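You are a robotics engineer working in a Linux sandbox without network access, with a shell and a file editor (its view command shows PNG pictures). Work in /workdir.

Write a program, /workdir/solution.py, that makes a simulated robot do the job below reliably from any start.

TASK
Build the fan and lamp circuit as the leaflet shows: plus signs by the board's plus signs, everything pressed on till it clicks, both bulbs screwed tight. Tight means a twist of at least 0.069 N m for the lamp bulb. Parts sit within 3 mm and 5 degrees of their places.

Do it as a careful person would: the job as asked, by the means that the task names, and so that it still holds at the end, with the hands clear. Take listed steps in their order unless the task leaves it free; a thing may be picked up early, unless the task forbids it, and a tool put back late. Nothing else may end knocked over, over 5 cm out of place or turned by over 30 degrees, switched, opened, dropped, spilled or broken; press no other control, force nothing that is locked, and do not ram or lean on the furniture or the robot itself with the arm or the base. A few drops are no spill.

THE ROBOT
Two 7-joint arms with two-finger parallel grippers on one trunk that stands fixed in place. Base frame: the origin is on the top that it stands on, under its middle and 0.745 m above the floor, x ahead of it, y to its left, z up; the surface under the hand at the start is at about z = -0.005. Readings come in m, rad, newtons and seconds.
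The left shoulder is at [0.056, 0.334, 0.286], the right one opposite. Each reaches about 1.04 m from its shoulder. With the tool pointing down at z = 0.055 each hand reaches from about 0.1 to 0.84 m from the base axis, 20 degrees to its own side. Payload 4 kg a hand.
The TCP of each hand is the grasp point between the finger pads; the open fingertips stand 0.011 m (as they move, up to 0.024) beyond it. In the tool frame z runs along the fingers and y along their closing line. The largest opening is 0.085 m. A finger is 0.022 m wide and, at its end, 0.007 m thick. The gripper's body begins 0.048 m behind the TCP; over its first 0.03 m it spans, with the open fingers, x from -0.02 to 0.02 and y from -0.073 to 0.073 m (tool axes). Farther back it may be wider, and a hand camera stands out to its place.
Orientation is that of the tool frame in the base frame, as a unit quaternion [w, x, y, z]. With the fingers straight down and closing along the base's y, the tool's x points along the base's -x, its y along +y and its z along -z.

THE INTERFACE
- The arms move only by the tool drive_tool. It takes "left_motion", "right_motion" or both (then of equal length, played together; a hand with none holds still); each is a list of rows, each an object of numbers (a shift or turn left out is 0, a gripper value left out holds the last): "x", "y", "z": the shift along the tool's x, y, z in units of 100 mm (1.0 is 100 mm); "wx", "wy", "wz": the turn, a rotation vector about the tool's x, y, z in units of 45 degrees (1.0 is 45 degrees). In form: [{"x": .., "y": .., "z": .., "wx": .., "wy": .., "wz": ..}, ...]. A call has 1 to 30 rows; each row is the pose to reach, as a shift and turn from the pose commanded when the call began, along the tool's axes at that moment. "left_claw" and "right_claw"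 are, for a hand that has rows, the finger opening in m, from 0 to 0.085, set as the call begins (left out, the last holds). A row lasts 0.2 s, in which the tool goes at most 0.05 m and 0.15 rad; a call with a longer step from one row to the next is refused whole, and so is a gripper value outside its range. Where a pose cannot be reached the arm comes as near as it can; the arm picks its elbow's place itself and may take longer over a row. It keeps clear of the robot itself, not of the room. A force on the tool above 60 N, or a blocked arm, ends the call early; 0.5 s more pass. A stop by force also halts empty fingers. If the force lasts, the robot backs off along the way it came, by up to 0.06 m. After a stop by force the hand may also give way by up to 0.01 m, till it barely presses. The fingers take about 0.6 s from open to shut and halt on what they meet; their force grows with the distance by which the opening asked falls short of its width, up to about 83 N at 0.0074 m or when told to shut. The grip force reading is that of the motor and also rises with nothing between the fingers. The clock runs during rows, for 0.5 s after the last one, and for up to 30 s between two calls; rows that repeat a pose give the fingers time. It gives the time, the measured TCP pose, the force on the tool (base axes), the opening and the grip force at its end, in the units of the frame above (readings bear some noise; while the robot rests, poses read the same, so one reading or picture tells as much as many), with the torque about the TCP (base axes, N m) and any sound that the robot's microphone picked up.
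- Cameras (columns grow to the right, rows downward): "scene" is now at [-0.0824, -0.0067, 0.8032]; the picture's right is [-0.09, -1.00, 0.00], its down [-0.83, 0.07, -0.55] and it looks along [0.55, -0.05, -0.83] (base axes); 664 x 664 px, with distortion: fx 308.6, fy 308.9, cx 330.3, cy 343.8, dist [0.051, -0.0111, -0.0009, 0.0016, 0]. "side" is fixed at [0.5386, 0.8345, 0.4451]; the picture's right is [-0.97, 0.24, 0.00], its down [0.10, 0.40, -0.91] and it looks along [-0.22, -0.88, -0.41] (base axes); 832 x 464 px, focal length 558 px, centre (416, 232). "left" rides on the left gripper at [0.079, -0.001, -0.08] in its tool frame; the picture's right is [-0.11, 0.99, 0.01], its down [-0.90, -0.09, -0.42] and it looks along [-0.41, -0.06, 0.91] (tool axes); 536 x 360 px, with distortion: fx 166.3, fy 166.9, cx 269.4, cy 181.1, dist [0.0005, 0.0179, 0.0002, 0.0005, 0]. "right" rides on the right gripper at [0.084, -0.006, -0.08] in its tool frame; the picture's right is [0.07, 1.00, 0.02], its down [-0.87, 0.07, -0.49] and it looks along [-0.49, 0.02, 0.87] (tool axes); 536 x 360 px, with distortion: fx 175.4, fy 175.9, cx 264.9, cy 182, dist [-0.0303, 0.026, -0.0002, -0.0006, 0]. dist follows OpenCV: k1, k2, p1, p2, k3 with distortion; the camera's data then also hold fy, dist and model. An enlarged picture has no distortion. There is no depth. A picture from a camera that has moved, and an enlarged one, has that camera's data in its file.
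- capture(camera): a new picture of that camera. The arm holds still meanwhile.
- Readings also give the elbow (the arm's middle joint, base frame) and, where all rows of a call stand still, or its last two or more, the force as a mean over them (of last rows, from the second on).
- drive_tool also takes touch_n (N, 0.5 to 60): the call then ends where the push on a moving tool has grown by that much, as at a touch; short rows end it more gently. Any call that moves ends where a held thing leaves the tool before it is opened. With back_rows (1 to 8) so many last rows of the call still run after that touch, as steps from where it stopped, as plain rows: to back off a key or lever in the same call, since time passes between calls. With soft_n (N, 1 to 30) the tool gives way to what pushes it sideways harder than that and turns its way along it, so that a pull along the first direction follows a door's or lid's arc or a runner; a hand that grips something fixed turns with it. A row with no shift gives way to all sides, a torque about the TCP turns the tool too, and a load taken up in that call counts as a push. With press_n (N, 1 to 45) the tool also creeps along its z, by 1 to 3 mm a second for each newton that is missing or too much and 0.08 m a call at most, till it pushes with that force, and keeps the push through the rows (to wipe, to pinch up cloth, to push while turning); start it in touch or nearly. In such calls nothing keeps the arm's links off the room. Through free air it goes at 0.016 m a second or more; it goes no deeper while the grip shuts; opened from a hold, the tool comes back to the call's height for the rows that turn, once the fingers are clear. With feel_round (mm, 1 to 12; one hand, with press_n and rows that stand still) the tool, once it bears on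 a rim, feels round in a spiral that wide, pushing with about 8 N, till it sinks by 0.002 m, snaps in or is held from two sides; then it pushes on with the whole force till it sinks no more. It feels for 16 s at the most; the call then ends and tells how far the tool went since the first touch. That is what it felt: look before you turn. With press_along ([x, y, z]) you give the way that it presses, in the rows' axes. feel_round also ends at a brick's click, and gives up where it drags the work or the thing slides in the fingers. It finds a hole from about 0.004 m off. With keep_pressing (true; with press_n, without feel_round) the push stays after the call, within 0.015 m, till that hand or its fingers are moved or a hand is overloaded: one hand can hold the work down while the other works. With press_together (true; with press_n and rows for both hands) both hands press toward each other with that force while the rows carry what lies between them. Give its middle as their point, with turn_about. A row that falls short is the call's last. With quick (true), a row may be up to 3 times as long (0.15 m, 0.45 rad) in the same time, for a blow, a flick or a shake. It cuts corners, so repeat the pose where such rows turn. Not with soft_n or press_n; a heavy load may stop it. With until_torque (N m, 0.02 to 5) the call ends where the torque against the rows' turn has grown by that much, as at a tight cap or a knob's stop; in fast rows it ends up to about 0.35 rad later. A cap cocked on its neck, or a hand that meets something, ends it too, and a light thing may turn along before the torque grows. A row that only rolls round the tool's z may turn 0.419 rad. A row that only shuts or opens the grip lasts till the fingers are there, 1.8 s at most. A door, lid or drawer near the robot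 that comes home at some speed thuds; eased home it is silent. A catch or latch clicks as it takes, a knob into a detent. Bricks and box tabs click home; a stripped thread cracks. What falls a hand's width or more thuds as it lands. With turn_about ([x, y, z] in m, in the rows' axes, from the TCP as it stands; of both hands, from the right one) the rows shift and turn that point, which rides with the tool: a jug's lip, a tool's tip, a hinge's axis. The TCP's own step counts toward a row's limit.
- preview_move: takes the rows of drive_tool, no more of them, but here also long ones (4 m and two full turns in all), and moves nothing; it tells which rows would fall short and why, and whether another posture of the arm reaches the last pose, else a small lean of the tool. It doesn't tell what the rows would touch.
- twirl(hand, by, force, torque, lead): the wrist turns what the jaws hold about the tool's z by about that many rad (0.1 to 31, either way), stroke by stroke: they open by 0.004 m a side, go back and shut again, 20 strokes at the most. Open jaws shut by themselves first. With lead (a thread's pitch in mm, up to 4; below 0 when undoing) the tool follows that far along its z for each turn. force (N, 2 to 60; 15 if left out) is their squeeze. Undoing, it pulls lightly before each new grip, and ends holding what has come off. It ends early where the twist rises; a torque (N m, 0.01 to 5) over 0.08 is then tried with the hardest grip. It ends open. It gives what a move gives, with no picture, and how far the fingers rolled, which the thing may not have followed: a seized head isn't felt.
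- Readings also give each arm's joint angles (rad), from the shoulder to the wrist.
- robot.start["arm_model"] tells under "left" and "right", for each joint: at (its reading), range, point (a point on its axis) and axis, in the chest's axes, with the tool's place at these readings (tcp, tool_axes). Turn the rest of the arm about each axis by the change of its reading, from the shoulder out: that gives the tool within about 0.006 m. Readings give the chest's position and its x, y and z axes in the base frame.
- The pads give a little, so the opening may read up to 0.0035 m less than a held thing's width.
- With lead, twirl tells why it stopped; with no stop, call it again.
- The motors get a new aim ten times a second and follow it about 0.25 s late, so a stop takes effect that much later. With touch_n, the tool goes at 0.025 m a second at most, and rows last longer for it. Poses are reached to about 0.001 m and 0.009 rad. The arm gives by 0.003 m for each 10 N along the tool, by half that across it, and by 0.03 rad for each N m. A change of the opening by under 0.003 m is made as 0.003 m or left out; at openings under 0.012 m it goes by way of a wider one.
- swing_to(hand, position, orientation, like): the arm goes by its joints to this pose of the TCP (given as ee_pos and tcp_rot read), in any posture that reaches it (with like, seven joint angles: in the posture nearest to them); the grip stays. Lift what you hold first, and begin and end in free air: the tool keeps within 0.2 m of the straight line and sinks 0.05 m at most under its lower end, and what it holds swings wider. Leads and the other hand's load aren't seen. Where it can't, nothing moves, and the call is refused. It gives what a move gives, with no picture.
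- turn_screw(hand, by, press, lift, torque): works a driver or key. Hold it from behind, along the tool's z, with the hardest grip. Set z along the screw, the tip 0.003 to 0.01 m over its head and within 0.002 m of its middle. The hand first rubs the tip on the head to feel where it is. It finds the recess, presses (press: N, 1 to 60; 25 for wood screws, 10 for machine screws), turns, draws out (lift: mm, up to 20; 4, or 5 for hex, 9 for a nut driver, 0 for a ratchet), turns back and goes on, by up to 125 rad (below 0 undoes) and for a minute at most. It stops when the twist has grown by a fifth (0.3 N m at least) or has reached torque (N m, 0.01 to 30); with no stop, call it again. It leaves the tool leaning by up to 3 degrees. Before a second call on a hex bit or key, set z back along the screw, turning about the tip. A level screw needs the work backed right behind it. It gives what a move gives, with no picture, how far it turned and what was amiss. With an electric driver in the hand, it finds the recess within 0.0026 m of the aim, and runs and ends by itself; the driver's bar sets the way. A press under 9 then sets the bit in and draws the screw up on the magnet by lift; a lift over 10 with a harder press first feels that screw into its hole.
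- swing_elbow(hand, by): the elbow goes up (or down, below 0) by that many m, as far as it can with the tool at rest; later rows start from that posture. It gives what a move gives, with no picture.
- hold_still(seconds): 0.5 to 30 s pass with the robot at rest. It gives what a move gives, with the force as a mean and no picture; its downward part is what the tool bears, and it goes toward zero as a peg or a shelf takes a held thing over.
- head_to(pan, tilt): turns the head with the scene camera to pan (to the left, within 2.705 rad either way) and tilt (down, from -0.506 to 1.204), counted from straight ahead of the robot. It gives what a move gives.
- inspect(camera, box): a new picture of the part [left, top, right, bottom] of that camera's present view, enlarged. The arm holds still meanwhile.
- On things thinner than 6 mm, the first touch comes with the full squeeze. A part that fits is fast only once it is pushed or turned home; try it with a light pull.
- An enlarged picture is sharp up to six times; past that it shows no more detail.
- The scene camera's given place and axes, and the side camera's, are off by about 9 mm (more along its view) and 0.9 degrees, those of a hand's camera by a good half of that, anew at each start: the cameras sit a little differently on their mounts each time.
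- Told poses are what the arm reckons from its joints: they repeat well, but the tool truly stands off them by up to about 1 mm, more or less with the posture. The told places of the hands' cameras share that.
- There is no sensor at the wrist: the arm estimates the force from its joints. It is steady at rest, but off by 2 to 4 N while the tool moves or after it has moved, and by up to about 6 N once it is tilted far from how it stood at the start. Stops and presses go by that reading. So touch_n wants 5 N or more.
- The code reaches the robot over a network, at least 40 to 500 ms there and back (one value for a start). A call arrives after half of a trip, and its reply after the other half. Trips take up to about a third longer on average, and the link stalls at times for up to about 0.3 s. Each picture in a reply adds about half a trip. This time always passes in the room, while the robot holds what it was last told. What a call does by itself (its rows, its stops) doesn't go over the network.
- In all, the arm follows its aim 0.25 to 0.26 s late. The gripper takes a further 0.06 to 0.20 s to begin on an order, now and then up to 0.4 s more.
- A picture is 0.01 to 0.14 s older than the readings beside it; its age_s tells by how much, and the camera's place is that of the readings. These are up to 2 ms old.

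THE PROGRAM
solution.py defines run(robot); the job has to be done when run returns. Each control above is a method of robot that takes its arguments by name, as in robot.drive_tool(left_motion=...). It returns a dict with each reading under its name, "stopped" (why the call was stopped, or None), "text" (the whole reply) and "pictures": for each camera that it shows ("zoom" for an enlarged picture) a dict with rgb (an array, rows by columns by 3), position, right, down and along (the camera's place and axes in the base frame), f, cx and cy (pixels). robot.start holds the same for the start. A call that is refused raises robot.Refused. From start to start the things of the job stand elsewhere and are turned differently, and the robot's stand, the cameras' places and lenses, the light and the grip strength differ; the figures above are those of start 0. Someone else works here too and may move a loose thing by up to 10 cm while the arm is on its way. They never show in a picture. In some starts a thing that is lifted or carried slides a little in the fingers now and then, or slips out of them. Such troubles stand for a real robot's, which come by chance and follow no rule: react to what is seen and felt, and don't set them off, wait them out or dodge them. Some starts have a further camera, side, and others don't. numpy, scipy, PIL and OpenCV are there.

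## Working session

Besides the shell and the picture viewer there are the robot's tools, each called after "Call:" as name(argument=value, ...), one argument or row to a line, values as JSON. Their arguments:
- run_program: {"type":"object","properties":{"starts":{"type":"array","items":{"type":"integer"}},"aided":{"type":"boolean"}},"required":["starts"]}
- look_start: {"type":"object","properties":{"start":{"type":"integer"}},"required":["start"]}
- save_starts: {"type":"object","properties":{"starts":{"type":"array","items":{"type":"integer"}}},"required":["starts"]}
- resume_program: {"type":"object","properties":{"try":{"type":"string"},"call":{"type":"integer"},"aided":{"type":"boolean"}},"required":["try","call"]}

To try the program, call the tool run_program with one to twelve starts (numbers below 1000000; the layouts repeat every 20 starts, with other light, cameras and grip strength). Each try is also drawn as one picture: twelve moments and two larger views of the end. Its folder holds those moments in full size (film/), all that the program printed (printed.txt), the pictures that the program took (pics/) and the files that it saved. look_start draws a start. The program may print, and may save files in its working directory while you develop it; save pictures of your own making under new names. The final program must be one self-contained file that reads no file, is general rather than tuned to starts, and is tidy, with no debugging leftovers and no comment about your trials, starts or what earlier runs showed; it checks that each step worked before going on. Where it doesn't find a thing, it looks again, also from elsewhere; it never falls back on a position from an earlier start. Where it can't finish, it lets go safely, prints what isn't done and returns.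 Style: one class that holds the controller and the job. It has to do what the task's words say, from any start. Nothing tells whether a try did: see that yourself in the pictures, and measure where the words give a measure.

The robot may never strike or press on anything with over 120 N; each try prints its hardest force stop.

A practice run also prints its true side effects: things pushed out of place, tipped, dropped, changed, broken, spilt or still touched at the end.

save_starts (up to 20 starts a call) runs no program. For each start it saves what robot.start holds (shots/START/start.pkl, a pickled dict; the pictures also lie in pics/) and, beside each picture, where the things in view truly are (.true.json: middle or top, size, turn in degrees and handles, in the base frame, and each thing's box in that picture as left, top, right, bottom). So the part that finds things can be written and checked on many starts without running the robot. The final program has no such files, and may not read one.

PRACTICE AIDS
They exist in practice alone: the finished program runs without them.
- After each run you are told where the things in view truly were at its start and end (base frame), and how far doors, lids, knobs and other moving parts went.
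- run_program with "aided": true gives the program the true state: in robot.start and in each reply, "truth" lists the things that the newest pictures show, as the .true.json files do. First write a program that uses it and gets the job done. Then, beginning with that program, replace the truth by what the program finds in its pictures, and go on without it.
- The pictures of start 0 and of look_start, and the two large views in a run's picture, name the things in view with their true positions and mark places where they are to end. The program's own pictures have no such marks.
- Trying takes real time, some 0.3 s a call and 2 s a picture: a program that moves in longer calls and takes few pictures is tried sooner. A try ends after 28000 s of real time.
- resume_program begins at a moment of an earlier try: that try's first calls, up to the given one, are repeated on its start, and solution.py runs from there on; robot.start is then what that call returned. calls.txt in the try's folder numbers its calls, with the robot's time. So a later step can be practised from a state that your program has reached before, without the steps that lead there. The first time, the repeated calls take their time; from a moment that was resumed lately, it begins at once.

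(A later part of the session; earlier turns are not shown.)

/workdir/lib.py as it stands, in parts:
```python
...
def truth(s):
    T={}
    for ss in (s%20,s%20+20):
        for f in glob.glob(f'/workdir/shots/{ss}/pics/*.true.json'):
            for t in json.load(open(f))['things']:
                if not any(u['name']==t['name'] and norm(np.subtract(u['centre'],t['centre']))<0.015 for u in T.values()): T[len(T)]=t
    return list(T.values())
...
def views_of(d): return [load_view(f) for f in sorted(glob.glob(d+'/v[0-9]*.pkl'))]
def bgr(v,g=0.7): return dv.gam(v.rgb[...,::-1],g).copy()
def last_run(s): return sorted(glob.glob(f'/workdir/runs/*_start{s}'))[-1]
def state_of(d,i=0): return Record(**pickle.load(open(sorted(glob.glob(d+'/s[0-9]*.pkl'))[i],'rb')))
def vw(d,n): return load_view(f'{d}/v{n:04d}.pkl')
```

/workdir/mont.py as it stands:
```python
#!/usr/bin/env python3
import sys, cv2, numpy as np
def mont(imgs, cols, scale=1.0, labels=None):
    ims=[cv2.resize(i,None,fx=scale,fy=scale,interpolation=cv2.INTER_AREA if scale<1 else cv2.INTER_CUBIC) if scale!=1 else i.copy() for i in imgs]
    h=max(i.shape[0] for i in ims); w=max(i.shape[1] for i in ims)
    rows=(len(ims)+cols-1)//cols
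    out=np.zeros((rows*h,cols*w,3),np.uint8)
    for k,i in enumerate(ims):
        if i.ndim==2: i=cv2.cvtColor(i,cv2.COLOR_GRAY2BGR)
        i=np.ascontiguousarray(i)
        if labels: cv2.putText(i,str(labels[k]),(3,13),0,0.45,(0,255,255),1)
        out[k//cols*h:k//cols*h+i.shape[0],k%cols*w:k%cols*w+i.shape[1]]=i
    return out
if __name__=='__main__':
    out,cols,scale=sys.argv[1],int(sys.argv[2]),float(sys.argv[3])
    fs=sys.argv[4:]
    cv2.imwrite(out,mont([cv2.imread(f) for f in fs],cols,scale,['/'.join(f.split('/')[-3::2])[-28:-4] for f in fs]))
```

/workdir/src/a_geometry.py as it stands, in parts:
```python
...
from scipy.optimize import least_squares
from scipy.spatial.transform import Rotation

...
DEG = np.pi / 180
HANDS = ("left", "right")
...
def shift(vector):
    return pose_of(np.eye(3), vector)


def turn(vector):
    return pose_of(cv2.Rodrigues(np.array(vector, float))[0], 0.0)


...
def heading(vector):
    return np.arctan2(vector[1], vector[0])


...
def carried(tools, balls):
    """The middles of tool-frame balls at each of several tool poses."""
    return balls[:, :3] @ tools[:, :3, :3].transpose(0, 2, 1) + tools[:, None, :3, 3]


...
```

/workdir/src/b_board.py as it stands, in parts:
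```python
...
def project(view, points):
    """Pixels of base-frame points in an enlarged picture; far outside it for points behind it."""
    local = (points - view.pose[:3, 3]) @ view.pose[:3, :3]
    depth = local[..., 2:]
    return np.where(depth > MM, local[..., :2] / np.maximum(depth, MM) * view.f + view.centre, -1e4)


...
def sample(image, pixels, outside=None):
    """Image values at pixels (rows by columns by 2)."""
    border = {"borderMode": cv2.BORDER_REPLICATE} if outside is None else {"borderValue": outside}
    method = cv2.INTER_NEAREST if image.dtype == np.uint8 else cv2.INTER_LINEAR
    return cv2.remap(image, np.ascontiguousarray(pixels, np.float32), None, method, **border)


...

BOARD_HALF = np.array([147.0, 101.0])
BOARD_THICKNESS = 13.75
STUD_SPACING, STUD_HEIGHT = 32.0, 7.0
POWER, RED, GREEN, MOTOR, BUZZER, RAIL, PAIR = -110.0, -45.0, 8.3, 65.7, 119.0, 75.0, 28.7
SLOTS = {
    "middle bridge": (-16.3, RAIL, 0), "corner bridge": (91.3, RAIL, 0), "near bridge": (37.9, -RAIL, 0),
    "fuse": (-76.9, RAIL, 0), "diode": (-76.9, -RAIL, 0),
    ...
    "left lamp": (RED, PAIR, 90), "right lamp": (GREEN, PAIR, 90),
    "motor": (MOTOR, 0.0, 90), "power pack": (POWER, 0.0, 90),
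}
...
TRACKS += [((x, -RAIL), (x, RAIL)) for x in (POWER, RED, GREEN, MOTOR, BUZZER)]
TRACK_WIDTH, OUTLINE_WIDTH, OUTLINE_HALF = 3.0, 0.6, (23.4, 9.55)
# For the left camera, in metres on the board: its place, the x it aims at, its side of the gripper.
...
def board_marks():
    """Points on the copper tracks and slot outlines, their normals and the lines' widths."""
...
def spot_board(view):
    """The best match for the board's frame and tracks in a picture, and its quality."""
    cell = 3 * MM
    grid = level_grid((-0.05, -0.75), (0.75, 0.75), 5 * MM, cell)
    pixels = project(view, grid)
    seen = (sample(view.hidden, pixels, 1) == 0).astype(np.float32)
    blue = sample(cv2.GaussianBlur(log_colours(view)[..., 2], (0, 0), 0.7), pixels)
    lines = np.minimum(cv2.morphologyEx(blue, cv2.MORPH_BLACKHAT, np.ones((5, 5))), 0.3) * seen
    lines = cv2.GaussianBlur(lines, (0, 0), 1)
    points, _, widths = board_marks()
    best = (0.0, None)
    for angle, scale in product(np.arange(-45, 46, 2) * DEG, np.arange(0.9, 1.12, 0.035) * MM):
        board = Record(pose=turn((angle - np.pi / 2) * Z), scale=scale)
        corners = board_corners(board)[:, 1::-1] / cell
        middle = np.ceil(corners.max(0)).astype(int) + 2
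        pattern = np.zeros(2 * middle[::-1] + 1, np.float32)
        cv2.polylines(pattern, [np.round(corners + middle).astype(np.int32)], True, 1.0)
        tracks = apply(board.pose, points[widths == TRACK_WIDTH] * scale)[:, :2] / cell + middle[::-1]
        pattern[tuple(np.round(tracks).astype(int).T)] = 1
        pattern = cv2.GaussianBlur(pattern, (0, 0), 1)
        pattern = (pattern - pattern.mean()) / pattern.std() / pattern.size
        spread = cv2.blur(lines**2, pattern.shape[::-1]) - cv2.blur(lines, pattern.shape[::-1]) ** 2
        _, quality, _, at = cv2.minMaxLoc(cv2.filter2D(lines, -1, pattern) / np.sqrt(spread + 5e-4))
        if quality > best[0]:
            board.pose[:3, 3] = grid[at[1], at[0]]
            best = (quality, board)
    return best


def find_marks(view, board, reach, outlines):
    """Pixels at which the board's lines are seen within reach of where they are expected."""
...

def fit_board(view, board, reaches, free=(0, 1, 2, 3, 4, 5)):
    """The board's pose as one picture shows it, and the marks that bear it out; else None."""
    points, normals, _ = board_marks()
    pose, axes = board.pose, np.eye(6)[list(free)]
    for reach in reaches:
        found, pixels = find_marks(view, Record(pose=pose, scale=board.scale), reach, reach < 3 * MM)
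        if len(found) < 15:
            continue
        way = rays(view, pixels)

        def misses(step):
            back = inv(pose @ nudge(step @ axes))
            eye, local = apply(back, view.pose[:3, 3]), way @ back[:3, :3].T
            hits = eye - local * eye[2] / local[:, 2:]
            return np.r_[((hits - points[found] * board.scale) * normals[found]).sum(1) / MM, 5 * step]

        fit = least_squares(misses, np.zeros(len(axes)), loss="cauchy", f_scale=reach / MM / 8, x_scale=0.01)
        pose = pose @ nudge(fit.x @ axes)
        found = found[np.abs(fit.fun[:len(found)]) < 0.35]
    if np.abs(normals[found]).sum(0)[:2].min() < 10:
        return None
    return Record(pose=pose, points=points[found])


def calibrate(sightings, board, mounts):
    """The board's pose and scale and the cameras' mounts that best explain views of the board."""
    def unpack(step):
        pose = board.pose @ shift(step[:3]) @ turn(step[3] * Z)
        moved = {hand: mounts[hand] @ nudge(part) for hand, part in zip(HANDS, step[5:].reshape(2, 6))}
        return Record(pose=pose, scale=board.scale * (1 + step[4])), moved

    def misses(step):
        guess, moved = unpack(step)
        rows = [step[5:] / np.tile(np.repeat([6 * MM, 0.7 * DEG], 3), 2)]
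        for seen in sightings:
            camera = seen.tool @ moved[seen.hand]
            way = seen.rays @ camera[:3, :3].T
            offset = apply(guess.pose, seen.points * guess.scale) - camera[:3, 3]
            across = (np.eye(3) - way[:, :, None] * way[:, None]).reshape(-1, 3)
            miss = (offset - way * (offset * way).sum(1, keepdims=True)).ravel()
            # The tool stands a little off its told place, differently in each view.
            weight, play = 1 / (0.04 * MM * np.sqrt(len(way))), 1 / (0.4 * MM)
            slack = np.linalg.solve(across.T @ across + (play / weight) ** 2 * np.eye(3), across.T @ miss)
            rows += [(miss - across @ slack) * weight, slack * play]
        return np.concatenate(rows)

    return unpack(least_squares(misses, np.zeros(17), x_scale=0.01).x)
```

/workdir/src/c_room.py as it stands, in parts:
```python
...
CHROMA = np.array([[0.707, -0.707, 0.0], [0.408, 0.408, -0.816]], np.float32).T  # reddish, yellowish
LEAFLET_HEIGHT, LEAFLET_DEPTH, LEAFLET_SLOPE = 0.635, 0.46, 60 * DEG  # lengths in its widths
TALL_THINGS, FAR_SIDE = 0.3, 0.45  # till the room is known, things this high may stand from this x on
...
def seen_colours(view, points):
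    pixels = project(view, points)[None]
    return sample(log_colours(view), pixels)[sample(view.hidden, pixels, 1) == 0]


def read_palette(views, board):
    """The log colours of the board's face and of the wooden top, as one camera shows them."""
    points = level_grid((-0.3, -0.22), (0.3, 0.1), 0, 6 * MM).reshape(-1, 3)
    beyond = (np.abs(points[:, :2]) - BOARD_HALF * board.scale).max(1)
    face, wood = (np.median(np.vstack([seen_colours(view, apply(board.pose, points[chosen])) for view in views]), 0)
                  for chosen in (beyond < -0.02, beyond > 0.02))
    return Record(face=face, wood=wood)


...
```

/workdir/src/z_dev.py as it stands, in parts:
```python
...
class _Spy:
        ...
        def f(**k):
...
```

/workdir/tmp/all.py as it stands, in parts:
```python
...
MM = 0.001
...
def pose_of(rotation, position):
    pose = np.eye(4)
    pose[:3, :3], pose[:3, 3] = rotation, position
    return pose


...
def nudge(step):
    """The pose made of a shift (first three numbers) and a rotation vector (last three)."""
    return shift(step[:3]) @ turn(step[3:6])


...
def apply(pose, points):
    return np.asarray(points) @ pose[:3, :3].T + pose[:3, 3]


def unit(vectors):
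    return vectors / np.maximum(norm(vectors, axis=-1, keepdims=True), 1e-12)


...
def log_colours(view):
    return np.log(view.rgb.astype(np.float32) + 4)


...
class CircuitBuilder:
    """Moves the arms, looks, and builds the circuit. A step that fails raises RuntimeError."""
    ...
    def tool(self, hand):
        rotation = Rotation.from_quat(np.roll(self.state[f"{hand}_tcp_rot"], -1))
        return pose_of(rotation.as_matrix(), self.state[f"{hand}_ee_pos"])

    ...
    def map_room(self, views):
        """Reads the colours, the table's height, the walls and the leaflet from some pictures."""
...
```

View /workdir/tmp/a.png

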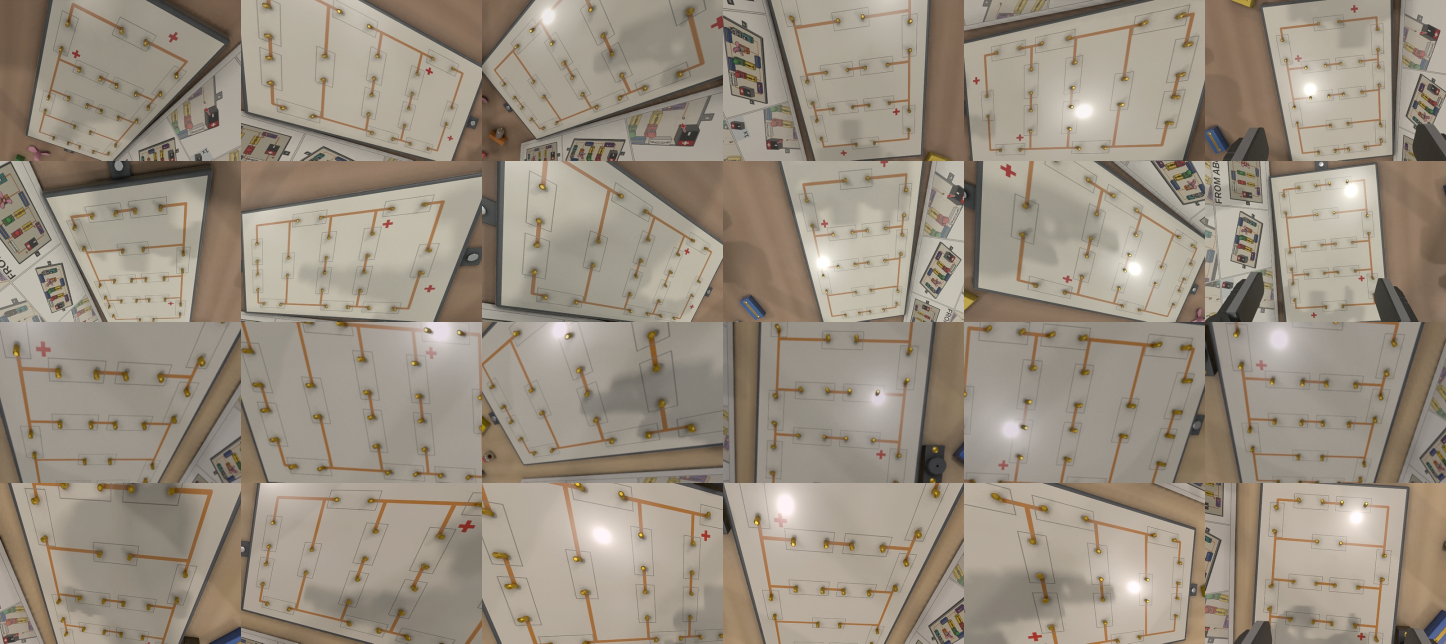

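```bash
cd /workdir && python3 - <<'EOF'
s=open('src/b_board.py').read()
a=s.index("def fit_board");b=s.index("def calibrate")
s=s[:a]+'''def fit_board(view, board, reaches, level=False):
    """The board's pose as one picture shows it, the marks that bear it out, and their share of those in view."""
    points, normals, widths = board_marks()
    pose = board.pose
    for reach in np.multiply(reaches, MM):
        found, pixels = find_marks(view, Record(pose=pose, scale=board.scale), reach, reach < 3 * MM)
        if len(found) < 15:
            continue
        way, axes = rays(view, pixels), np.eye(6)[[0, 1, 5, 2, 3, 4]]
        axes = axes[:3 if reach > 12 * MM else 4 if level or reach > 6 * MM else 6]

        def misses(step):
            back = inv(pose @ nudge(step @ axes))
            eye, local = apply(back, view.pose[:3, 3]), way @ back[:3, :3].T
            hits = eye - local * eye[2] / local[:, 2:]
            return np.r_[((hits - points[found] * board.scale) * normals[found]).sum(1) / MM, 5 * step]

        fit = least_squares(misses, np.zeros(len(axes)), loss="soft_l1", f_scale=reach / MM / 8, x_scale=0.01)
        fit = least_squares(misses, fit.x, loss="cauchy", f_scale=reach / MM / 8, x_scale=0.01)
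        pose = pose @ nudge(fit.x @ axes)
        found = found[np.abs(fit.fun[:len(found)]) < 0.3 * reach / MM]
    sought = points[(widths == TRACK_WIDTH) | (reaches[-1] < 3)]
    in_view = (sample(view.hidden, project(view, apply(pose, sought * board.scale))[None], 1) == 0).sum()
    both_ways = np.abs(normals[found]).sum(0)[:2].min() >= 10
    return Record(pose=pose, points=points[found], share=both_ways * len(found) / max(in_view, 1))


def level_board(view, board):
    """The same sight of the board, with its scale chosen to bring it to the expected height."""
    eye, place = view.pose[:3, 3], board.pose[:3, 3]
    factor = (eye[2] - BOARD_LEVEL) / (eye[2] - place[2])
    return Record(pose=pose_of(board.pose[:3, :3], eye + factor * (place - eye)), scale=board.scale * factor)


def sight_board(view, board):
    """The board's marks and their directions in the camera's frame; None unless they are well seen."""
    fit = fit_board(view, board, (22, 14, 9, 5, 2.5, 1.2))
    if fit.share < 0.6 or len(fit.points) < 200:
        return None
    points = fit.points[::5]
    return Record(hand=view.hand, tool=view.tool, points=points,
                  rays=unit(apply(inv(view.pose) @ fit.pose, points * board.scale)))


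'''+s[b:]
s=s.replace("BOARD_THICKNESS = 13.75\n","BOARD_THICKNESS = 14.2\nBOARD_LEVEL = 10 * MM  # about where its face is when the robot stands on the same top\n")
s=s.replace("(0.75, 0.75), 5 * MM, cell)","(0.75, 0.75), BOARD_LEVEL, cell)")
s=s.replace("np.array([147.0, 101.0])","np.array([149.0, 102.5])").replace("-110.0, -45.0, 8.3, 65.7, 119.0, 75.0, 28.7","-111.5, -45.6, 8.4, 66.6, 120.6, 76.0, 29.1")
s=s.replace("(-16.3, RAIL","(-16.5, RAIL").replace("(91.3,","(92.5,").replace("(37.9,","(38.4,").replace("-76.9","-77.9").replace("(23.4, 9.55)","(23.7, 9.7)")
s=s.replace("np.arange(0.9, 1.12, 0.035)","np.arange(0.88, 1.13, 0.035)")
open('src/b_board.py','w').write(s)
EOF
cat > t4.py <<'EOF'
from lib import *
import collections
pts,nrm,wid=board_marks();D=collections.defaultdict(list)
for s in range(101,113):
    d=last_run(s);c=state_of(d);W=[i[1] for i in c.index if i[0]=='wide']
    z=[v for v in views_of(d)[:12] if v.n not in W and v.n<W[7]+2 and v.n-1 in W][-1]
    q,b=spot_board(vw(d,z.n-1));f=fit_board(z,b,(15,9,5,3),True);b=level_board(z,Record(pose=f.pose,scale=b.scale))
    V=[vw(d,n-1) for n in W[8:20]]
    S=[sight_board(v,b) for v in V];n=sum(x is not None for x in S)
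    c.board,c.mounts=calibrate([x for x in S if x],b,c.told_mounts)
    T=[i[2] for i in c.index if i[0]=='zoom']
    tz=np.mean([[t['centre'][2]-t['size'][2]/2,t['foot_top_z'][0],t['foot_top_z'][1]-t['size'][2]] for t in T if t['tilt']==0])
    sh=[]
    for v in V:
        v.pose=v.tool@c.mounts[v.hand];f2=fit_board(v,c.board,(5,2.5,1.2));sh.append(f2.share)
        bb=Record(pose=f2.pose,scale=c.board.scale);fo,px=find_marks(v,bb,1.5*MM,True)
        back=inv(f2.pose);eye=apply(back,v.pose[:3,3]);l=rays(v,px)@back[:3,:3].T;hit=(eye-l*eye[2]/l[:,2:])/bb.scale
        for i,h in zip(fo,hit):a=int(abs(nrm[i][1])>.5);D[(wid[i],a,round(pts[i][a],1))].append(h[a])
    print(s,'q %.2f share %.2f'%(q,f.share),((b.pose-c.board.pose)[:3,3]/MM).round(1),'%.3f %.3f'%(b.scale/MM,c.board.scale/MM),n,'minshare %.2f thick %.2f'%(min(sh),(c.board.pose[2,3]-tz)/c.board.scale))
    cb=CircuitBuilder.__new__(CircuitBuilder);vars(cb).update(vars(c));cb.map_room([vw(d,n) for n in W])
    print('   ',[(w[0][:2].round(2).tolist(),round(float(w[1]),2)) for w in cb.room.walls],apply(inv(c.board.pose),cb.room.leaflet.pose[:3,3]),round(cb.room.leaflet.width/c.board.scale))
    cb.tz=tz;pickle.dump(vars(cb),open(d+'/s9999.pkl','wb'))
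print('; '.join(f"{'T' if k[0]>1 else 'o'}{'xy'[k[1]]} {k[2]}: {np.median(v):.2f}" for k,v in sorted(D.items())))
EOF
python3 t4.py
```

```text
101 q 0.50 share 1.00 [-8.6 -3.4  0.3] 1.034 1.040 12 minshare 0.83 thick 14.35
    [([-0.02, -1.0], 0.69), ([1.0, -0.02], 0.71)] [ 0.      0.165  -0.0148] 435
102 q 0.50 share 1.00 [-6.1  1.1 -1.4] 1.045 1.065 12 minshare 0.78 thick 14.36
    [([0.05, -1.0], 0.6), ([1.0, 0.05], 0.72)] [ 0.0533  0.1788 -0.0151] 371
103 q 0.51 share 0.97 [-3.7  0.3 -2.7] 0.931 0.939 12 minshare 0.78 thick 14.21
    [([-0.1, -0.99], 0.44), ([0.99, -0.1], 0.74), ([0.1, 0.99], 1.35)] [ 0.0412  0.1404 -0.0133] 461
104 q 0.47 share 1.00 [-10.5  -0.4   5.2] 0.995 1.002 12 minshare 0.89 thick 14.66
    [([0.12, -0.99], 0.71), ([0.99, 0.12], 0.7)] [-0.0122  0.177  -0.0142] 397
105 q 0.55 share 1.00 [-8.6 -2.2 -1.2] 1.026 1.008 12 minshare 0.79 thick 14.13
    [([-0.02, -1.0], 0.71), ([1.0, -0.02], 0.74)] [ 0.088   0.186  -0.0143] 397
106 q 0.58 share 1.00 [-4.6 -1.1  3.3] 0.981 0.988 12 minshare 0.90 thick 14.95
    [([-0.09, -1.0], 0.51), ([1.0, -0.09], 0.66)] [-0.0112  0.1388 -0.014 ] 415
107 q 0.52 share 1.00 [-4.5 -1.6  0.2] 0.973 0.957 12 minshare 0.90 thick 14.15
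    [([0.03, -1.0], 0.54)] [-0.      0.163  -0.0136] 481
108 q 0.57 share 1.00 [ 4.4  7.2 -2.1] 1.097 1.077 12 minshare 0.83 thick 14.30
    [([-0.1, -0.99], 0.52), ([0.99, -0.1], 0.74)] [ 0.0324  0.1516 -0.0153] 385
109 q 0.60 share 1.00 [-4.2  3.6  2.8] 0.937 0.937 12 minshare 0.90 thick 15.34
    [([0.1, -0.99], 0.65), ([0.99, 0.1], 0.72)] [-0.0259  0.1055 -0.0133] 478
110 q 0.47 share 1.00 [3.9 5.2 1. ] 1.015 1.030 12 minshare 0.89 thick 13.38
    [([0.09, -1.0], 0.66), ([1.0, 0.09], 0.74)] [-0.0611  0.1412 -0.0146] 423
111 q 0.59 share 1.00 [-4.  -6.3 -2.2] 1.114 1.086 12 minshare 0.90 thick 12.92
    [([-0.05, -1.0], 0.89), ([1.0, -0.05], 0.72)] [-0.0151  0.1501 -0.0154] 404
112 q 0.51 share 1.00 [  3.4 -11.   -4.1] 1.098 1.075 12 minshare 0.90 thick 14.74
    [([0.02, -1.0], 0.63), ([1.0, 0.02], 0.73)] [-0.      0.165  -0.0153] 422
ox -121.2: -121.25; ox -101.8: -101.89; ox -101.6: -101.34; ox -55.3: -55.28; ox -54.2: -53.89; ox -40.2: -40.26; ox -35.9: -35.90; ox -1.3: -1.34; ox 7.2: 7.17; ox 14.7: 14.66; ox 18.1: 18.19; ox 56.9: 56.74; ox 62.1: 62.14; ox 68.8: 68.83; ox 76.3: 76.20; ox 110.9: 110.80; ox 116.2: 116.23; ox 130.3: 130.35; oy -85.7: -85.72; oy -66.3: -66.31; oy -52.8: -52.73; oy -23.7: -23.69; oy -5.4: -5.30; oy 5.4: 5.35; oy 23.7: 23.74; oy 52.8: 52.78; oy 66.3: 66.34; oy 85.7: 85.72; Tx -111.5: -111.50; Tx -45.6: -45.46; Tx 8.4: 8.51; Tx 66.6: 66.62; Tx 120.6: 120.58; Ty -76.0: -76.03; Ty 76.0: 75.92
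```

```bash
cd /workdir && sed -i 's/-111.5, -45.6, 8.4, 66.6, 120.6, 76.0, 29.1/-111.5, -45.5, 8.5, 66.5, 120.5, 76.0, 29.0/; s/-77\.9/-77.6/g; s/BOARD_THICKNESS = 14.2/BOARD_THICKNESS = 14.3/' src/b_board.py && python3 - <<'EOF'
from lib import *
rows=[]
names=['bridge block','fuse block','diode block','resistor block','capacitor block','buzzer block','lamp block','lamp block','motor block','lamp bulb','lamp bulb','fan','power pack']
for s in range(101,113):
    d=last_run(s);c=state_of(d,-1);Zs=[i for i in c.index if i[0]=='zoom'];order=[t for t in truth(s)]
    used=[]
    for nm in names:
        t0=[t for t in order if t['name']==nm and id(t) not in used][0];used.append(id(t0))
        cand=[i for i in Zs if i[2]['name']==nm and norm(np.subtract(i[2]['centre'][:2],t0['centre'][:2]))<0.02]
        i=cand[0];v=vw(d,i[1]);v.pose=v.tool@c.mounts[v.hand];p=np.array(i[2]['centre']);u=project(v,p)
        k=v.f/((p-v.pose[:3,3])@v.pose[:3,2])*0.085/112
        rows.append(cv2.warpAffine(cv2.GaussianBlur(bgr(v,0.8),(0,0),0.6),np.array([[k,0,u[0]-56*k],[0,k,u[1]-48*k]]),(112,96),flags=cv2.WARP_INVERSE_MAP|cv2.INTER_LINEAR))
cv2.imwrite('tmp/a.png',mont(rows,13))
EOF
```

```text
(no output)
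```

View /workdir/tmp/a.png

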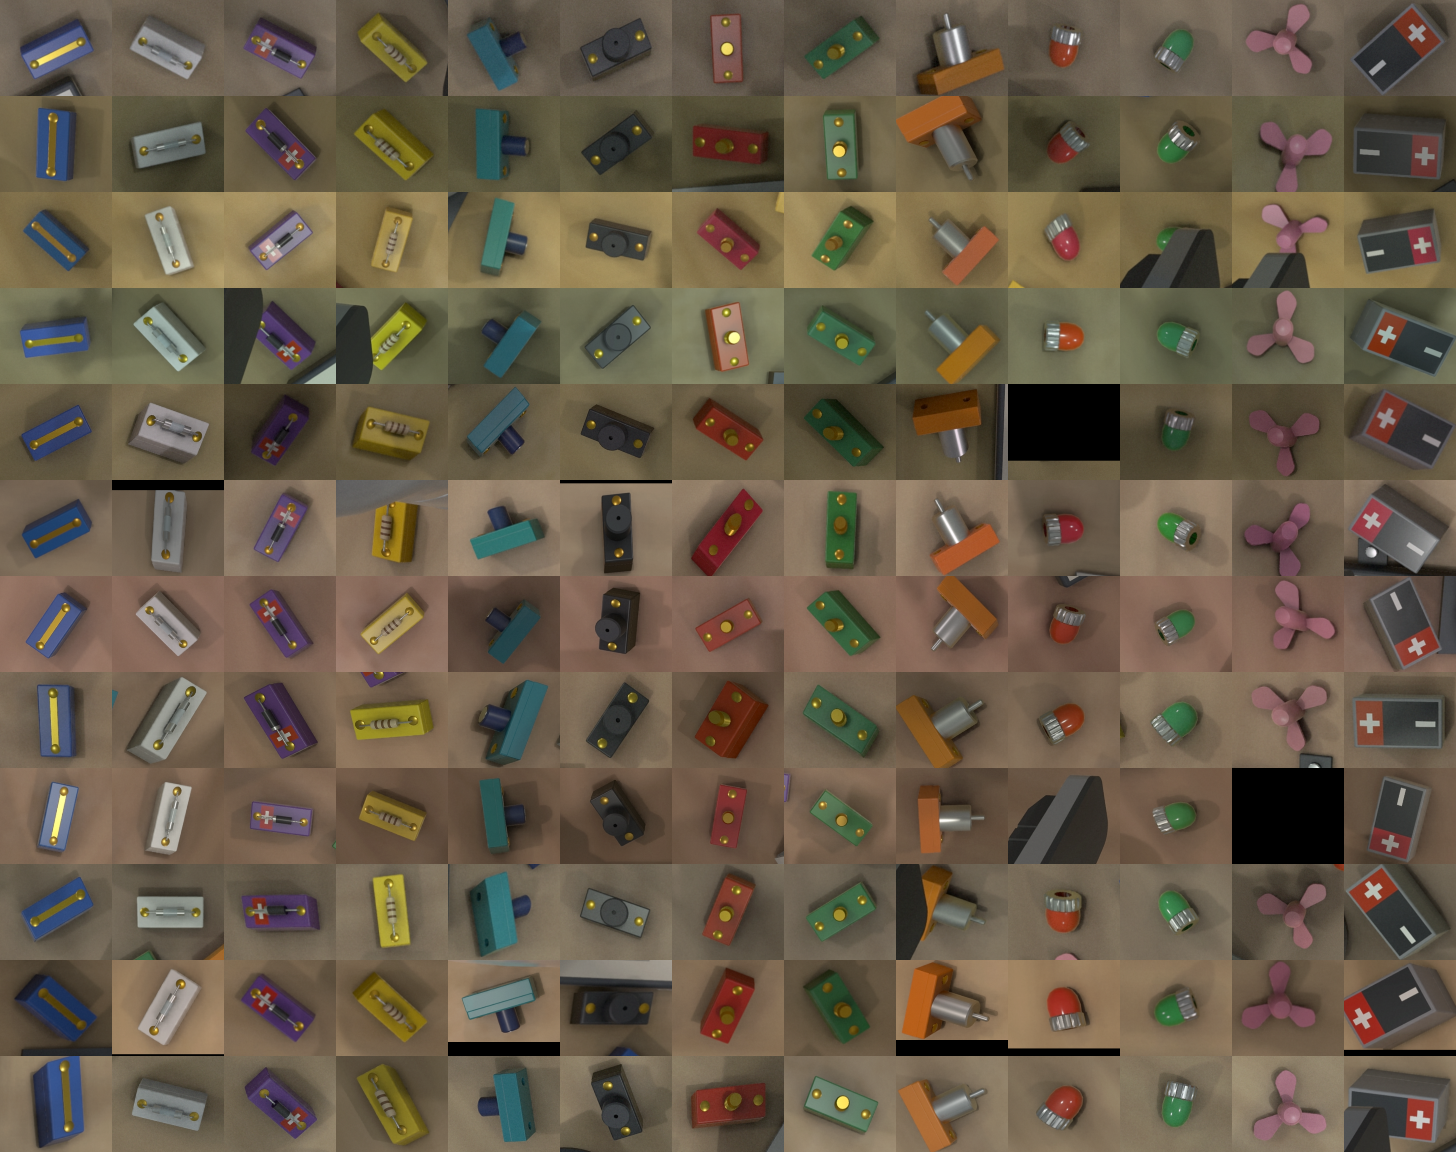

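```bash
cd /workdir && cat > src/d_parts.py <<'EOF'


# ---------------------------------------------------------------- the parts
# Millimetres of a kit at scale 1. A part's origin is the middle of its underside; x runs along it,
# toward its plus sign if it has one. It is made of convex pieces, of which the first is its body.


def cuboid(start, end, width, low, high):
    return np.array(list(product((start, end), (-width / 2, width / 2), (low, high))), float)


def lathe(*profile, x=0.0):
    """An upright round piece, from pairs of radius and height."""
    angles = np.arange(16) * np.pi / 8
    return np.array([[x + radius * np.cos(angle), radius * np.sin(angle), height]
                     for radius, height in profile for angle in angles])


def barrel(start, end, radius, height):
    return lathe((radius, start), (radius, end), x=height)[:, ::-1]


def blade(angle):
    outline = ((6, 3.2), (21, 7.0), (27, 6.4), (31, 2.5))
    corners = [[x, y, 5 + rise + 0.35 * y] for x, half in outline for y in (-half, half) for rise in (0, 1)]
    return apply(turn(angle * Z), corners)


def block(colour, *pieces):
    rivets = [("gold", lathe((3.3, 16), (3.3, 16.6), x=x)) for x in (-18, 18)]
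    return [(colour, cuboid(-24, 24, 22, 0, 16)), *pieces, *rivets]


def bulb(colour):
    dome = lathe((9.8, 10), (9.8, 17), (9, 22), (6.8, 26.7), (3, 29.6))
    return [(colour, dome), ("steel", lathe((11, 0), (11, 10)))]


POST = ("gold", lathe((4.5, 16), (4.5, 25)))
PIECES = {
    "bridge": block("blue", ("gold", cuboid(-15, 15, 5, 16, 16.4))),
    "fuse": block("white", ("steel", barrel(-10.5, 10.5, 2.6, 18.7))),
    "diode": block("purple", ("black", barrel(-7, 6, 3, 19)), ("red", cuboid(7, 17, 18, 16, 16.2)),
                   ("white", cuboid(8, 16, 4, 16, 16.4))),
    "resistor": block("yellow", ("any", barrel(-8, 8, 3.3, 19))),
    "buzzer": block("black", ("black", lathe((10, 16), (10, 26)))),
    "capacitor": block("teal", ("navy", lathe((6.7, 16), (6.7, 32)))),
    "red lamp": block("red", POST),
    "green lamp": block("green", POST),
    "motor": block("orange", ("steel", lathe((10, 16), (10, 42))), ("steel", lathe((1.7, 42), (1.7, 52)))),
    "red bulb": bulb("red"),
    "green bulb": bulb("green"),
    "fan": [("pink", lathe((7.3, 0), (7.3, 21), (5, 25)))] + [("pink", blade(k * 120 * DEG)) for k in range(3)],
    "power pack": [("steel", cuboid(-30, 30, 34, 0, 30)), ("black", cuboid(-28, 10, 30, 30, 30.2)),
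                   ("red", cuboid(10, 28, 30, 30, 30.2)), ("white", cuboid(13, 25, 3.4, 30, 30.4)),
                   ("white", cuboid(17.3, 20.7, 12, 30, 30.4)), ("white", cuboid(-26, -13, 3.4, 30, 30.4))],
}
SYMMETRY = {"diode": 360, "power pack": 360, "fan": 120, "red bulb": 0, "green bulb": 0}  # degrees; else 180
BULB_LEAN = 98 * DEG  # a bulb on its side rests on collar and dome


def piece_edges(corners, hull):
    """Points along a convex piece's edges, with each edge's direction and the normals of its two faces."""
    rows = []
    for face, others in enumerate(hull.neighbors):
        for skip, other in enumerate(others):
            normals = hull.equations[[face, other], :3]
            if face < other and normals[0] @ normals[1] < 0.999:
                start, end = corners[np.delete(hull.simplices[face], skip)]
                count = int(norm(end - start) / (1.5 * MM) + 0.5)
                rows += [np.r_[start + (k + 0.5) / count * (end - start), unit(end - start), normals.ravel()]
                         for k in range(count)]
    return np.reshape(rows, (-1, 4, 3))


@lru_cache(None)
def shape_of(kind, scale):
    """All that is needed to draw a part and to keep clear of it, in metres."""
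    colours, pieces = zip(*[(colour, corners * scale) for colour, corners in PIECES[kind]])
    hulls = [ConvexHull(piece) for piece in pieces]
    planes = [np.unique(np.round(hull.equations, 7), axis=0) for hull in hulls]
    corners, middle = np.vstack(pieces), (pieces[0].min(0) + pieces[0].max(0)) / 2
    return Record(
        kind=kind, scale=scale, colours=colours, pieces=pieces, corners=corners, middle=middle,
        radius=norm(corners - middle, axis=1).max(), symmetry=SYMMETRY.get(kind, 180),
        planes=np.vstack(planes), starts=np.cumsum([0] + [len(rows) for rows in planes[:-1]]),
        edges=np.vstack([piece_edges(*pair) for pair in zip(pieces, hulls)]))


def resting(shape, tilt):
    """The pose of a tilted part that rests on the level z = 0, with its middle over the origin."""
    return shift(np.r_[-apply(tilt, shape.middle)[:2], -apply(tilt, shape.corners)[:, 2].min()]) @ tilt


def rest_poses(shape, unusual):
    """The ways in which a part may lie, at headings all round."""
    tilts = [(np.eye(4), shape.symmetry)]
    if "bulb" in shape.kind:
        tilts.append((turn(BULB_LEAN * X), 360))
    elif shape.kind != "fan" and (unusual or shape.kind in ("motor", "capacitor")):
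        tilts += [(turn(side * 90 * DEG * X), 360) for side in (1, -1)[:shape.symmetry // 180]]
    return [turn(angle * DEG * Z) @ resting(shape, tilt) for tilt, span in tilts for angle in range(0, span or 1, 15)]


def cast(shape, eye, ways):
    """How far rays go, in their own lengths, till they meet a part, and which piece they meet."""
    rates = (ways @ shape.planes[:, :3].T + 1e-12).astype(np.float32)
    lengths = (-shape.planes @ np.r_[eye, 1]).astype(np.float32) / rates
    enter = np.maximum.reduceat(np.where(rates < 0, lengths, -np.inf), shape.starts, axis=1)
    leave = np.minimum.reduceat(np.where(rates > 0, lengths, np.inf), shape.starts, axis=1)
    enter[enter > leave] = np.inf
    return enter.min(1), enter.argmin(1)


def sketch(shape, pose, view, spacing):
    """What a camera sees of a part: points on its pieces, just outside it and on its edges."""
    eye = apply(inv(pose), view.pose[:3, 3])
    toward = unit(shape.middle - eye)
    across = unit(np.cross(toward, [0.8, 0.5, 0.03]))
    steps = np.arange(-shape.radius - 5 * MM, shape.radius + 5 * MM, spacing)[:, None]
    grid = (shape.middle + steps * across + steps[:, None] * np.cross(toward, across)).reshape(-1, 3)
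    depths, pieces = cast(shape, eye, grid - eye)
    hit = np.isfinite(depths)
    away = ndimage.distance_transform_edt(~hit.reshape(len(steps), -1)).ravel() * spacing
    facing = (shape.edges[:, 2:] * (eye - shape.edges[:, :1])).sum(2) > 0
    crease = (shape.edges[:, 2] * shape.edges[:, 3]).sum(1) < 0.5
    edges = shape.edges[(facing[:, 0] != facing[:, 1]) | (facing.all(1) & crease)]
    edges = edges[cast(shape, eye, edges[:, 0] - eye)[0] > 1 - 0.1 * MM / norm(eye)]
    return Record(surface=eye + (grid[hit] - eye) * depths[hit, None], pieces=pieces[hit], edges=edges[:, :2],
                  halo=grid[(away > 1.2 * spacing) & (away < 2 * spacing + MM)])
EOF
cat > src/e_match.py <<'EOF'


# ---------------------------------------------------------------- finding parts in pictures

# Hue and its tolerance in degrees, and the least saturation, against the board's face as white.
HUES = {"red": (0, 16, 0.25), "orange": (22, 12, 0.3), "yellow": (48, 14, 0.25), "gold": (42, 20, 0.25),
        "green": (135, 25, 0.15), "teal": (183, 18, 0.15), "blue": (218, 17, 0.2), "navy": (225, 25, 0.15),
        "purple": (268, 22, 0.15), "pink": (325, 22, 0.15)}
# The range of log brightness, against the board's face in the same light.
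GREYS = {"white": (-0.6, 2), "steel": (-1.5, 2), "black": (-5, -0.6)}


def ramp(values, start, end):
    return np.clip((values - start) / (end - start), 0, 1)


def hue_and_saturation(colours, palette):
    balanced = np.exp(colours - palette.face).astype(np.float32)
    return cv2.split(cv2.cvtColor(balanced, cv2.COLOR_RGB2HSV))[:2]


def standing_out(view, colours, ground):
    """How surely each pixel is not of the ground's colour (0 to 1), and the light's strength there."""
    off, light = (colours - ground) @ CHROMA, (colours - ground).mean(2)
    plain = (norm(off, axis=2) < 0.1) & (view.hidden == 0)
    if plain.mean() > 0.02:
        off -= np.median(off[plain][::7], axis=0)
        plain = (norm(off, axis=2) < 0.05) & (view.hidden == 0)
    level = np.median(light[plain][::7]) if plain.mean() > 0.02 else 0.0
    return np.max([ramp(norm(off, axis=2), 0.04, 0.1), ramp(light - level, 0.45, 0.65)], 0), light - level


def edge_field(view):
    """For each pixel the sharpness of an edge through it, times the cosine and sine of twice its angle."""
    colours = cv2.GaussianBlur(log_colours(view), (0, 0), 1)
    colours = np.dstack([colours.mean(2), 1.5 * colours @ CHROMA])
    across, down = (cv2.Sobel(colours, -1, *order, scale=1 / 8) for order in ((1, 0), (0, 1)))
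    power = (across**2 + down**2).sum(2)
    scale = cv2.dilate(power, np.ones((5, 5))) + 8 * np.median(power[::3, ::3]) + 1e-4
    return np.dstack([(across**2 - down**2).sum(2), 2 * (across * down).sum(2)]) / scale[..., None]


def study(view, ground):
    """Prepares a picture for matching: how well each pixel suits each colour (-1 to 1), and its edges."""
    colours = cv2.GaussianBlur(log_colours(view), (0, 0), 1.3)
    strange, light = standing_out(view, colours, ground)
    light += (ground - view.palette.face).mean()
    hue, saturation = hue_and_saturation(colours, view.palette)

    @lru_cache(None)
    def suits(colour):
        match = 0.7
        if colour in HUES:
            middle, tolerance, least = HUES[colour]
            off = np.abs((hue - middle - view.palette.hue_shift + 180) % 360 - 180)
            match = ramp(off, 1.4 * tolerance, 0.5 * tolerance) * ramp(saturation, 0.7 * least, 1.3 * least)
        elif colour in GREYS:
            low, high = GREYS[colour]
            match = ramp(saturation, 0.35, 0.2) * ramp(np.minimum(light - low, high - light), -0.25, 0.1)
        return (strange * (0.6 + 1.4 * match) - 1).astype(np.float32)

    return Record(view=view, suits=suits, edges=edge_field(view))


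def rate_poses(studied, shape, poses, blur):
    """How well a part fits a picture in poses close to one another: in colour, in its edges, and how much shows."""
    view, central = studied.view, poses[len(poses) // 2]
    drawn = sketch(shape, central, view, np.clip(2 * blur, 2 * MM, 3 * MM))
    edges = drawn.edges[::2 if blur > MM else 1]

    def read(image, points):
        pixels = project(view, carried(poses, points))
        shown = sample(view.hidden, pixels, 1) == 0
        return sample(image, pixels, 0), shown

    colour, count = np.zeros(len(poses)), np.zeros(len(poses))
    for piece in np.unique(drawn.pieces):
        values, shown = read(studied.suits(shape.colours[piece]), drawn.surface[drawn.pieces == piece])
        colour, count = colour + (values * shown).sum(1), count + shown.sum(1)
    values, shown = read(studied.suits(shape.colours[0]), drawn.halo)
    colour -= (np.maximum(values, 0) * shown).sum(1)
    start, end = (project(view, apply(central, edges[:, 0] + length * edges[:, 1])) for length in (0, MM))
    angles = 2 * heading((end - start).T)
    spread = blur * view.f / (apply(inv(view.pose) @ central, shape.middle)[2])
    values, shown = read(cv2.GaussianBlur(studied.edges, (0, 0), spread) * np.hypot(1, spread), edges[:, 0])
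    outline = -((values[..., 0] * np.cos(angles) + values[..., 1] * np.sin(angles)) * shown).sum(1)
    return colour / max(count.max(), 1), outline / max(shown.sum(1).max(), 1), count / len(drawn.surface)


def vary(pose, pivot, shifts, turns):
    """Poses on a grid round a pose; the grid's axes are given as (step vector, steps to each side)."""
    def grid(axes):
        counts = product(*[range(-count, count + 1) for _, count in axes])
        return np.array(list(counts)) @ np.reshape([step for step, _ in axes], (-1, 3))

    offsets = grid(shifts)
    poses = np.repeat([shift(pivot) @ turn(twist) @ shift(-pivot) @ pose for twist in grid(turns)], len(offsets), 0)
    poses[:, :3, 3] += np.tile(offsets, (len(poses) // len(offsets), 1))
    return poses


def best_match(studied, shape, pose, axes, step, counts):
    """The best of the poses round one, shifted along two axes and turned about a third."""
    poses = vary(pose, apply(pose, shape.middle), [(step * axis, counts[0]) for axis in axes[:2]],
                 [(step / (0.7 * shape.radius) * axes[2], counts[1])])
    colour, outline, shown = rate_poses(studied, shape, poses, 0.6 * step)
    best = (colour + outline).argmax()
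    return Record(shape=shape, pose=poses[best], colour=colour[best], outline=outline[best], shown=shown[best],
                  quality=(colour[best] + outline[best]) / 2)


def sharpen(studied, shape, pose, axes, steps=(1.5, 0.6, 0.2)):
    for step in steps:
        match = best_match(studied, shape, pose, axes, step * MM, (2, 2))
        pose = match.pose
    return match


def quality_of(match):
    return match.quality


def find_on_table(studied, shape, spot, unusual=False):
    """The best pose of a part whose middle lies near a spot on the table."""
    rough = [best_match(studied, shape, shift(spot) @ pose, (X, Y, Z), 3 * MM, (4, 0))
             for pose in rest_poses(shape, unusual)]
    rough.sort(key=lambda match: 3 * match.colour + match.outline)
    match = max((sharpen(studied, shape, match.pose, (X, Y, Z), (1.5, 0.6)) for match in rough[-3:]), key=quality_of)
    return sharpen(studied, shape, match.pose, (X, Y, Z), (0.5, 0.2))
EOF
sed -i 's/^from scipy.spatial.transform/from scipy.spatial import ConvexHull\nfrom scipy.spatial.transform/' src/a_geometry.py
python3 - <<'EOF'
s=open('/workdir/src/c_room.py').read()
s=s.replace('''    """The log colours of the board's face and of the wooden top, as one camera shows them."""''','''    """The log colours of the board's face and the wooden top, and the shift of all hues, for one camera."""''')
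s=s.replace('''    return Record(face=face, wood=wood)
''','''    marks, _, widths = board_marks()
    tracks = np.vstack([seen_colours(view, apply(board.pose, marks[widths == TRACK_WIDTH] * board.scale))
                        for view in views])
    hue, saturation = hue_and_saturation(tracks[None] - face)
    clear = saturation >= np.percentile(saturation, 80)
    return Record(face=face, wood=wood, hue_shift=np.median((hue[clear] - COPPER_HUE + 180) % 360 - 180))
''')
s=s.replace('''def read_palette''','''def hue_and_saturation(colours):
    return cv2.split(cv2.cvtColor(np.exp(colours + FACE_TINT).astype(np.float32), cv2.COLOR_RGB2HSV))[:2]


def read_palette''')
s=s.replace("LEAFLET_HEIGHT, LEAF","FACE_TINT = np.array([0.0, 0.0, -0.08], np.float32)  # the board's face against white, as log colour\nCOPPER_HUE = 22.0\nLEAFLET_HEIGHT, LEAF",1)
open('/workdir/src/c_room.py','w').write(s)
s=open('/workdir/src/e_match.py').read()
a=s.index("def hue_and_saturation");b=s.index("def standing_out")
s=s[:a]+s[b:]
s=s.replace("hue_and_saturation(colours, view.palette)","hue_and_saturation(colours - view.palette.face)").replace(", against the board's face as white.",".")
open('/workdir/src/e_match.py','w').write(s)
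EOF
cat >> lib.py <<'EOF'
def kind_of(s,t):
    if 'lamp' not in t['name']: return t['name'].replace(' block','')
    o=[u for u in truth(s) if u['name']==t['name']]
    i=int(np.argmin([norm(np.subtract(u['centre'][:2],t['centre'][:2])) for u in o]))
    return ('red','green')[i]+(' lamp' if 'block' in t['name'] else ' bulb')
def crop(v,p,size=0.085,n=160,ms=(),g=0.8):
    u=project(v,p);k=v.f/((p-v.pose[:3,3])@v.pose[:3,2])*size/n
    im=cv2.warpAffine(bgr(v,g),np.array([[k,0,u[0]-n/2*k],[0,k,u[1]-n/2*k]]),(n,n),flags=cv2.WARP_INVERSE_MAP|cv2.INTER_CUBIC)
    for m in ms:
        for q in (project(v,apply(m.pose,sketch(m.shape,m.pose,v,2*MM).edges[:,0]))-u)/k+n/2:
            x,y=np.round(q).astype(int)
            if 0<=x<n and 0<=y<n: im[y,x]=(255,255,0)
    return im
def zooms(s):
    d=sorted(glob.glob(f'/workdir/runs/012_start{s}'))[-1];c=state_of(d,-1);W=[i[1] for i in c.index if i[0]=='wide']
    V=[vw(d,n) for n in W[:20]]+[vw(d,n-1) for n in W[8:20]]
    pal={h:read_palette([v for v in V if v.hand==h],c.board) for h in HANDS};c.palettes=pal
    for i in c.index:
        if i[0]=='zoom':
            v=vw(d,i[1]);v.pose=v.tool@c.mounts[v.hand];v.palette=pal[v.hand];p=np.array(i[2]['centre'])
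            if sample(v.hidden,project(v,p+np.array([[[0,0,0],[.02,0,0],[-.02,0,0],[0,.02,0],[0,-.02,0]]])),1).any():continue
            yield c,v,kind_of(s,i[2]),i[2]
EOF
cat > t5.py <<'EOF'
from lib import *
import sys
A=[];L=[]
for s in map(int,sys.argv[1:]):
    seen=set()
    for c,v,k,t in zooms(s):
        if k in seen:continue
        seen.add(k);t0=time.time();st=study(v,v.palette.wood);t1=time.time();p=np.r_[t['centre'][:2],c.room.table]
        m=find_on_table(st,shape_of(k,c.board.scale),p)
        A.append(crop(v,np.array(t['centre']),0.08,210,[m]));L.append('%s %.2f %.2f'%(k[:9],m.colour,m.outline))
    print(s,[round(float(p.hue_shift),1) for p in c.palettes.values()],t1-t0,time.time()-t1)
cv2.imwrite('tmp/a.png',mont(A,7,labels=L))
EOF
python3 t5.py 101 103 107
```

```text
101 [19.3, 14.4] 0.035178184509277344 0.13620996475219727
103 [5.0, 2.5] 0.03400063514709473 0.09976601600646973
107 [10.5, 10.2] 0.03489208221435547 0.24360394477844238
```

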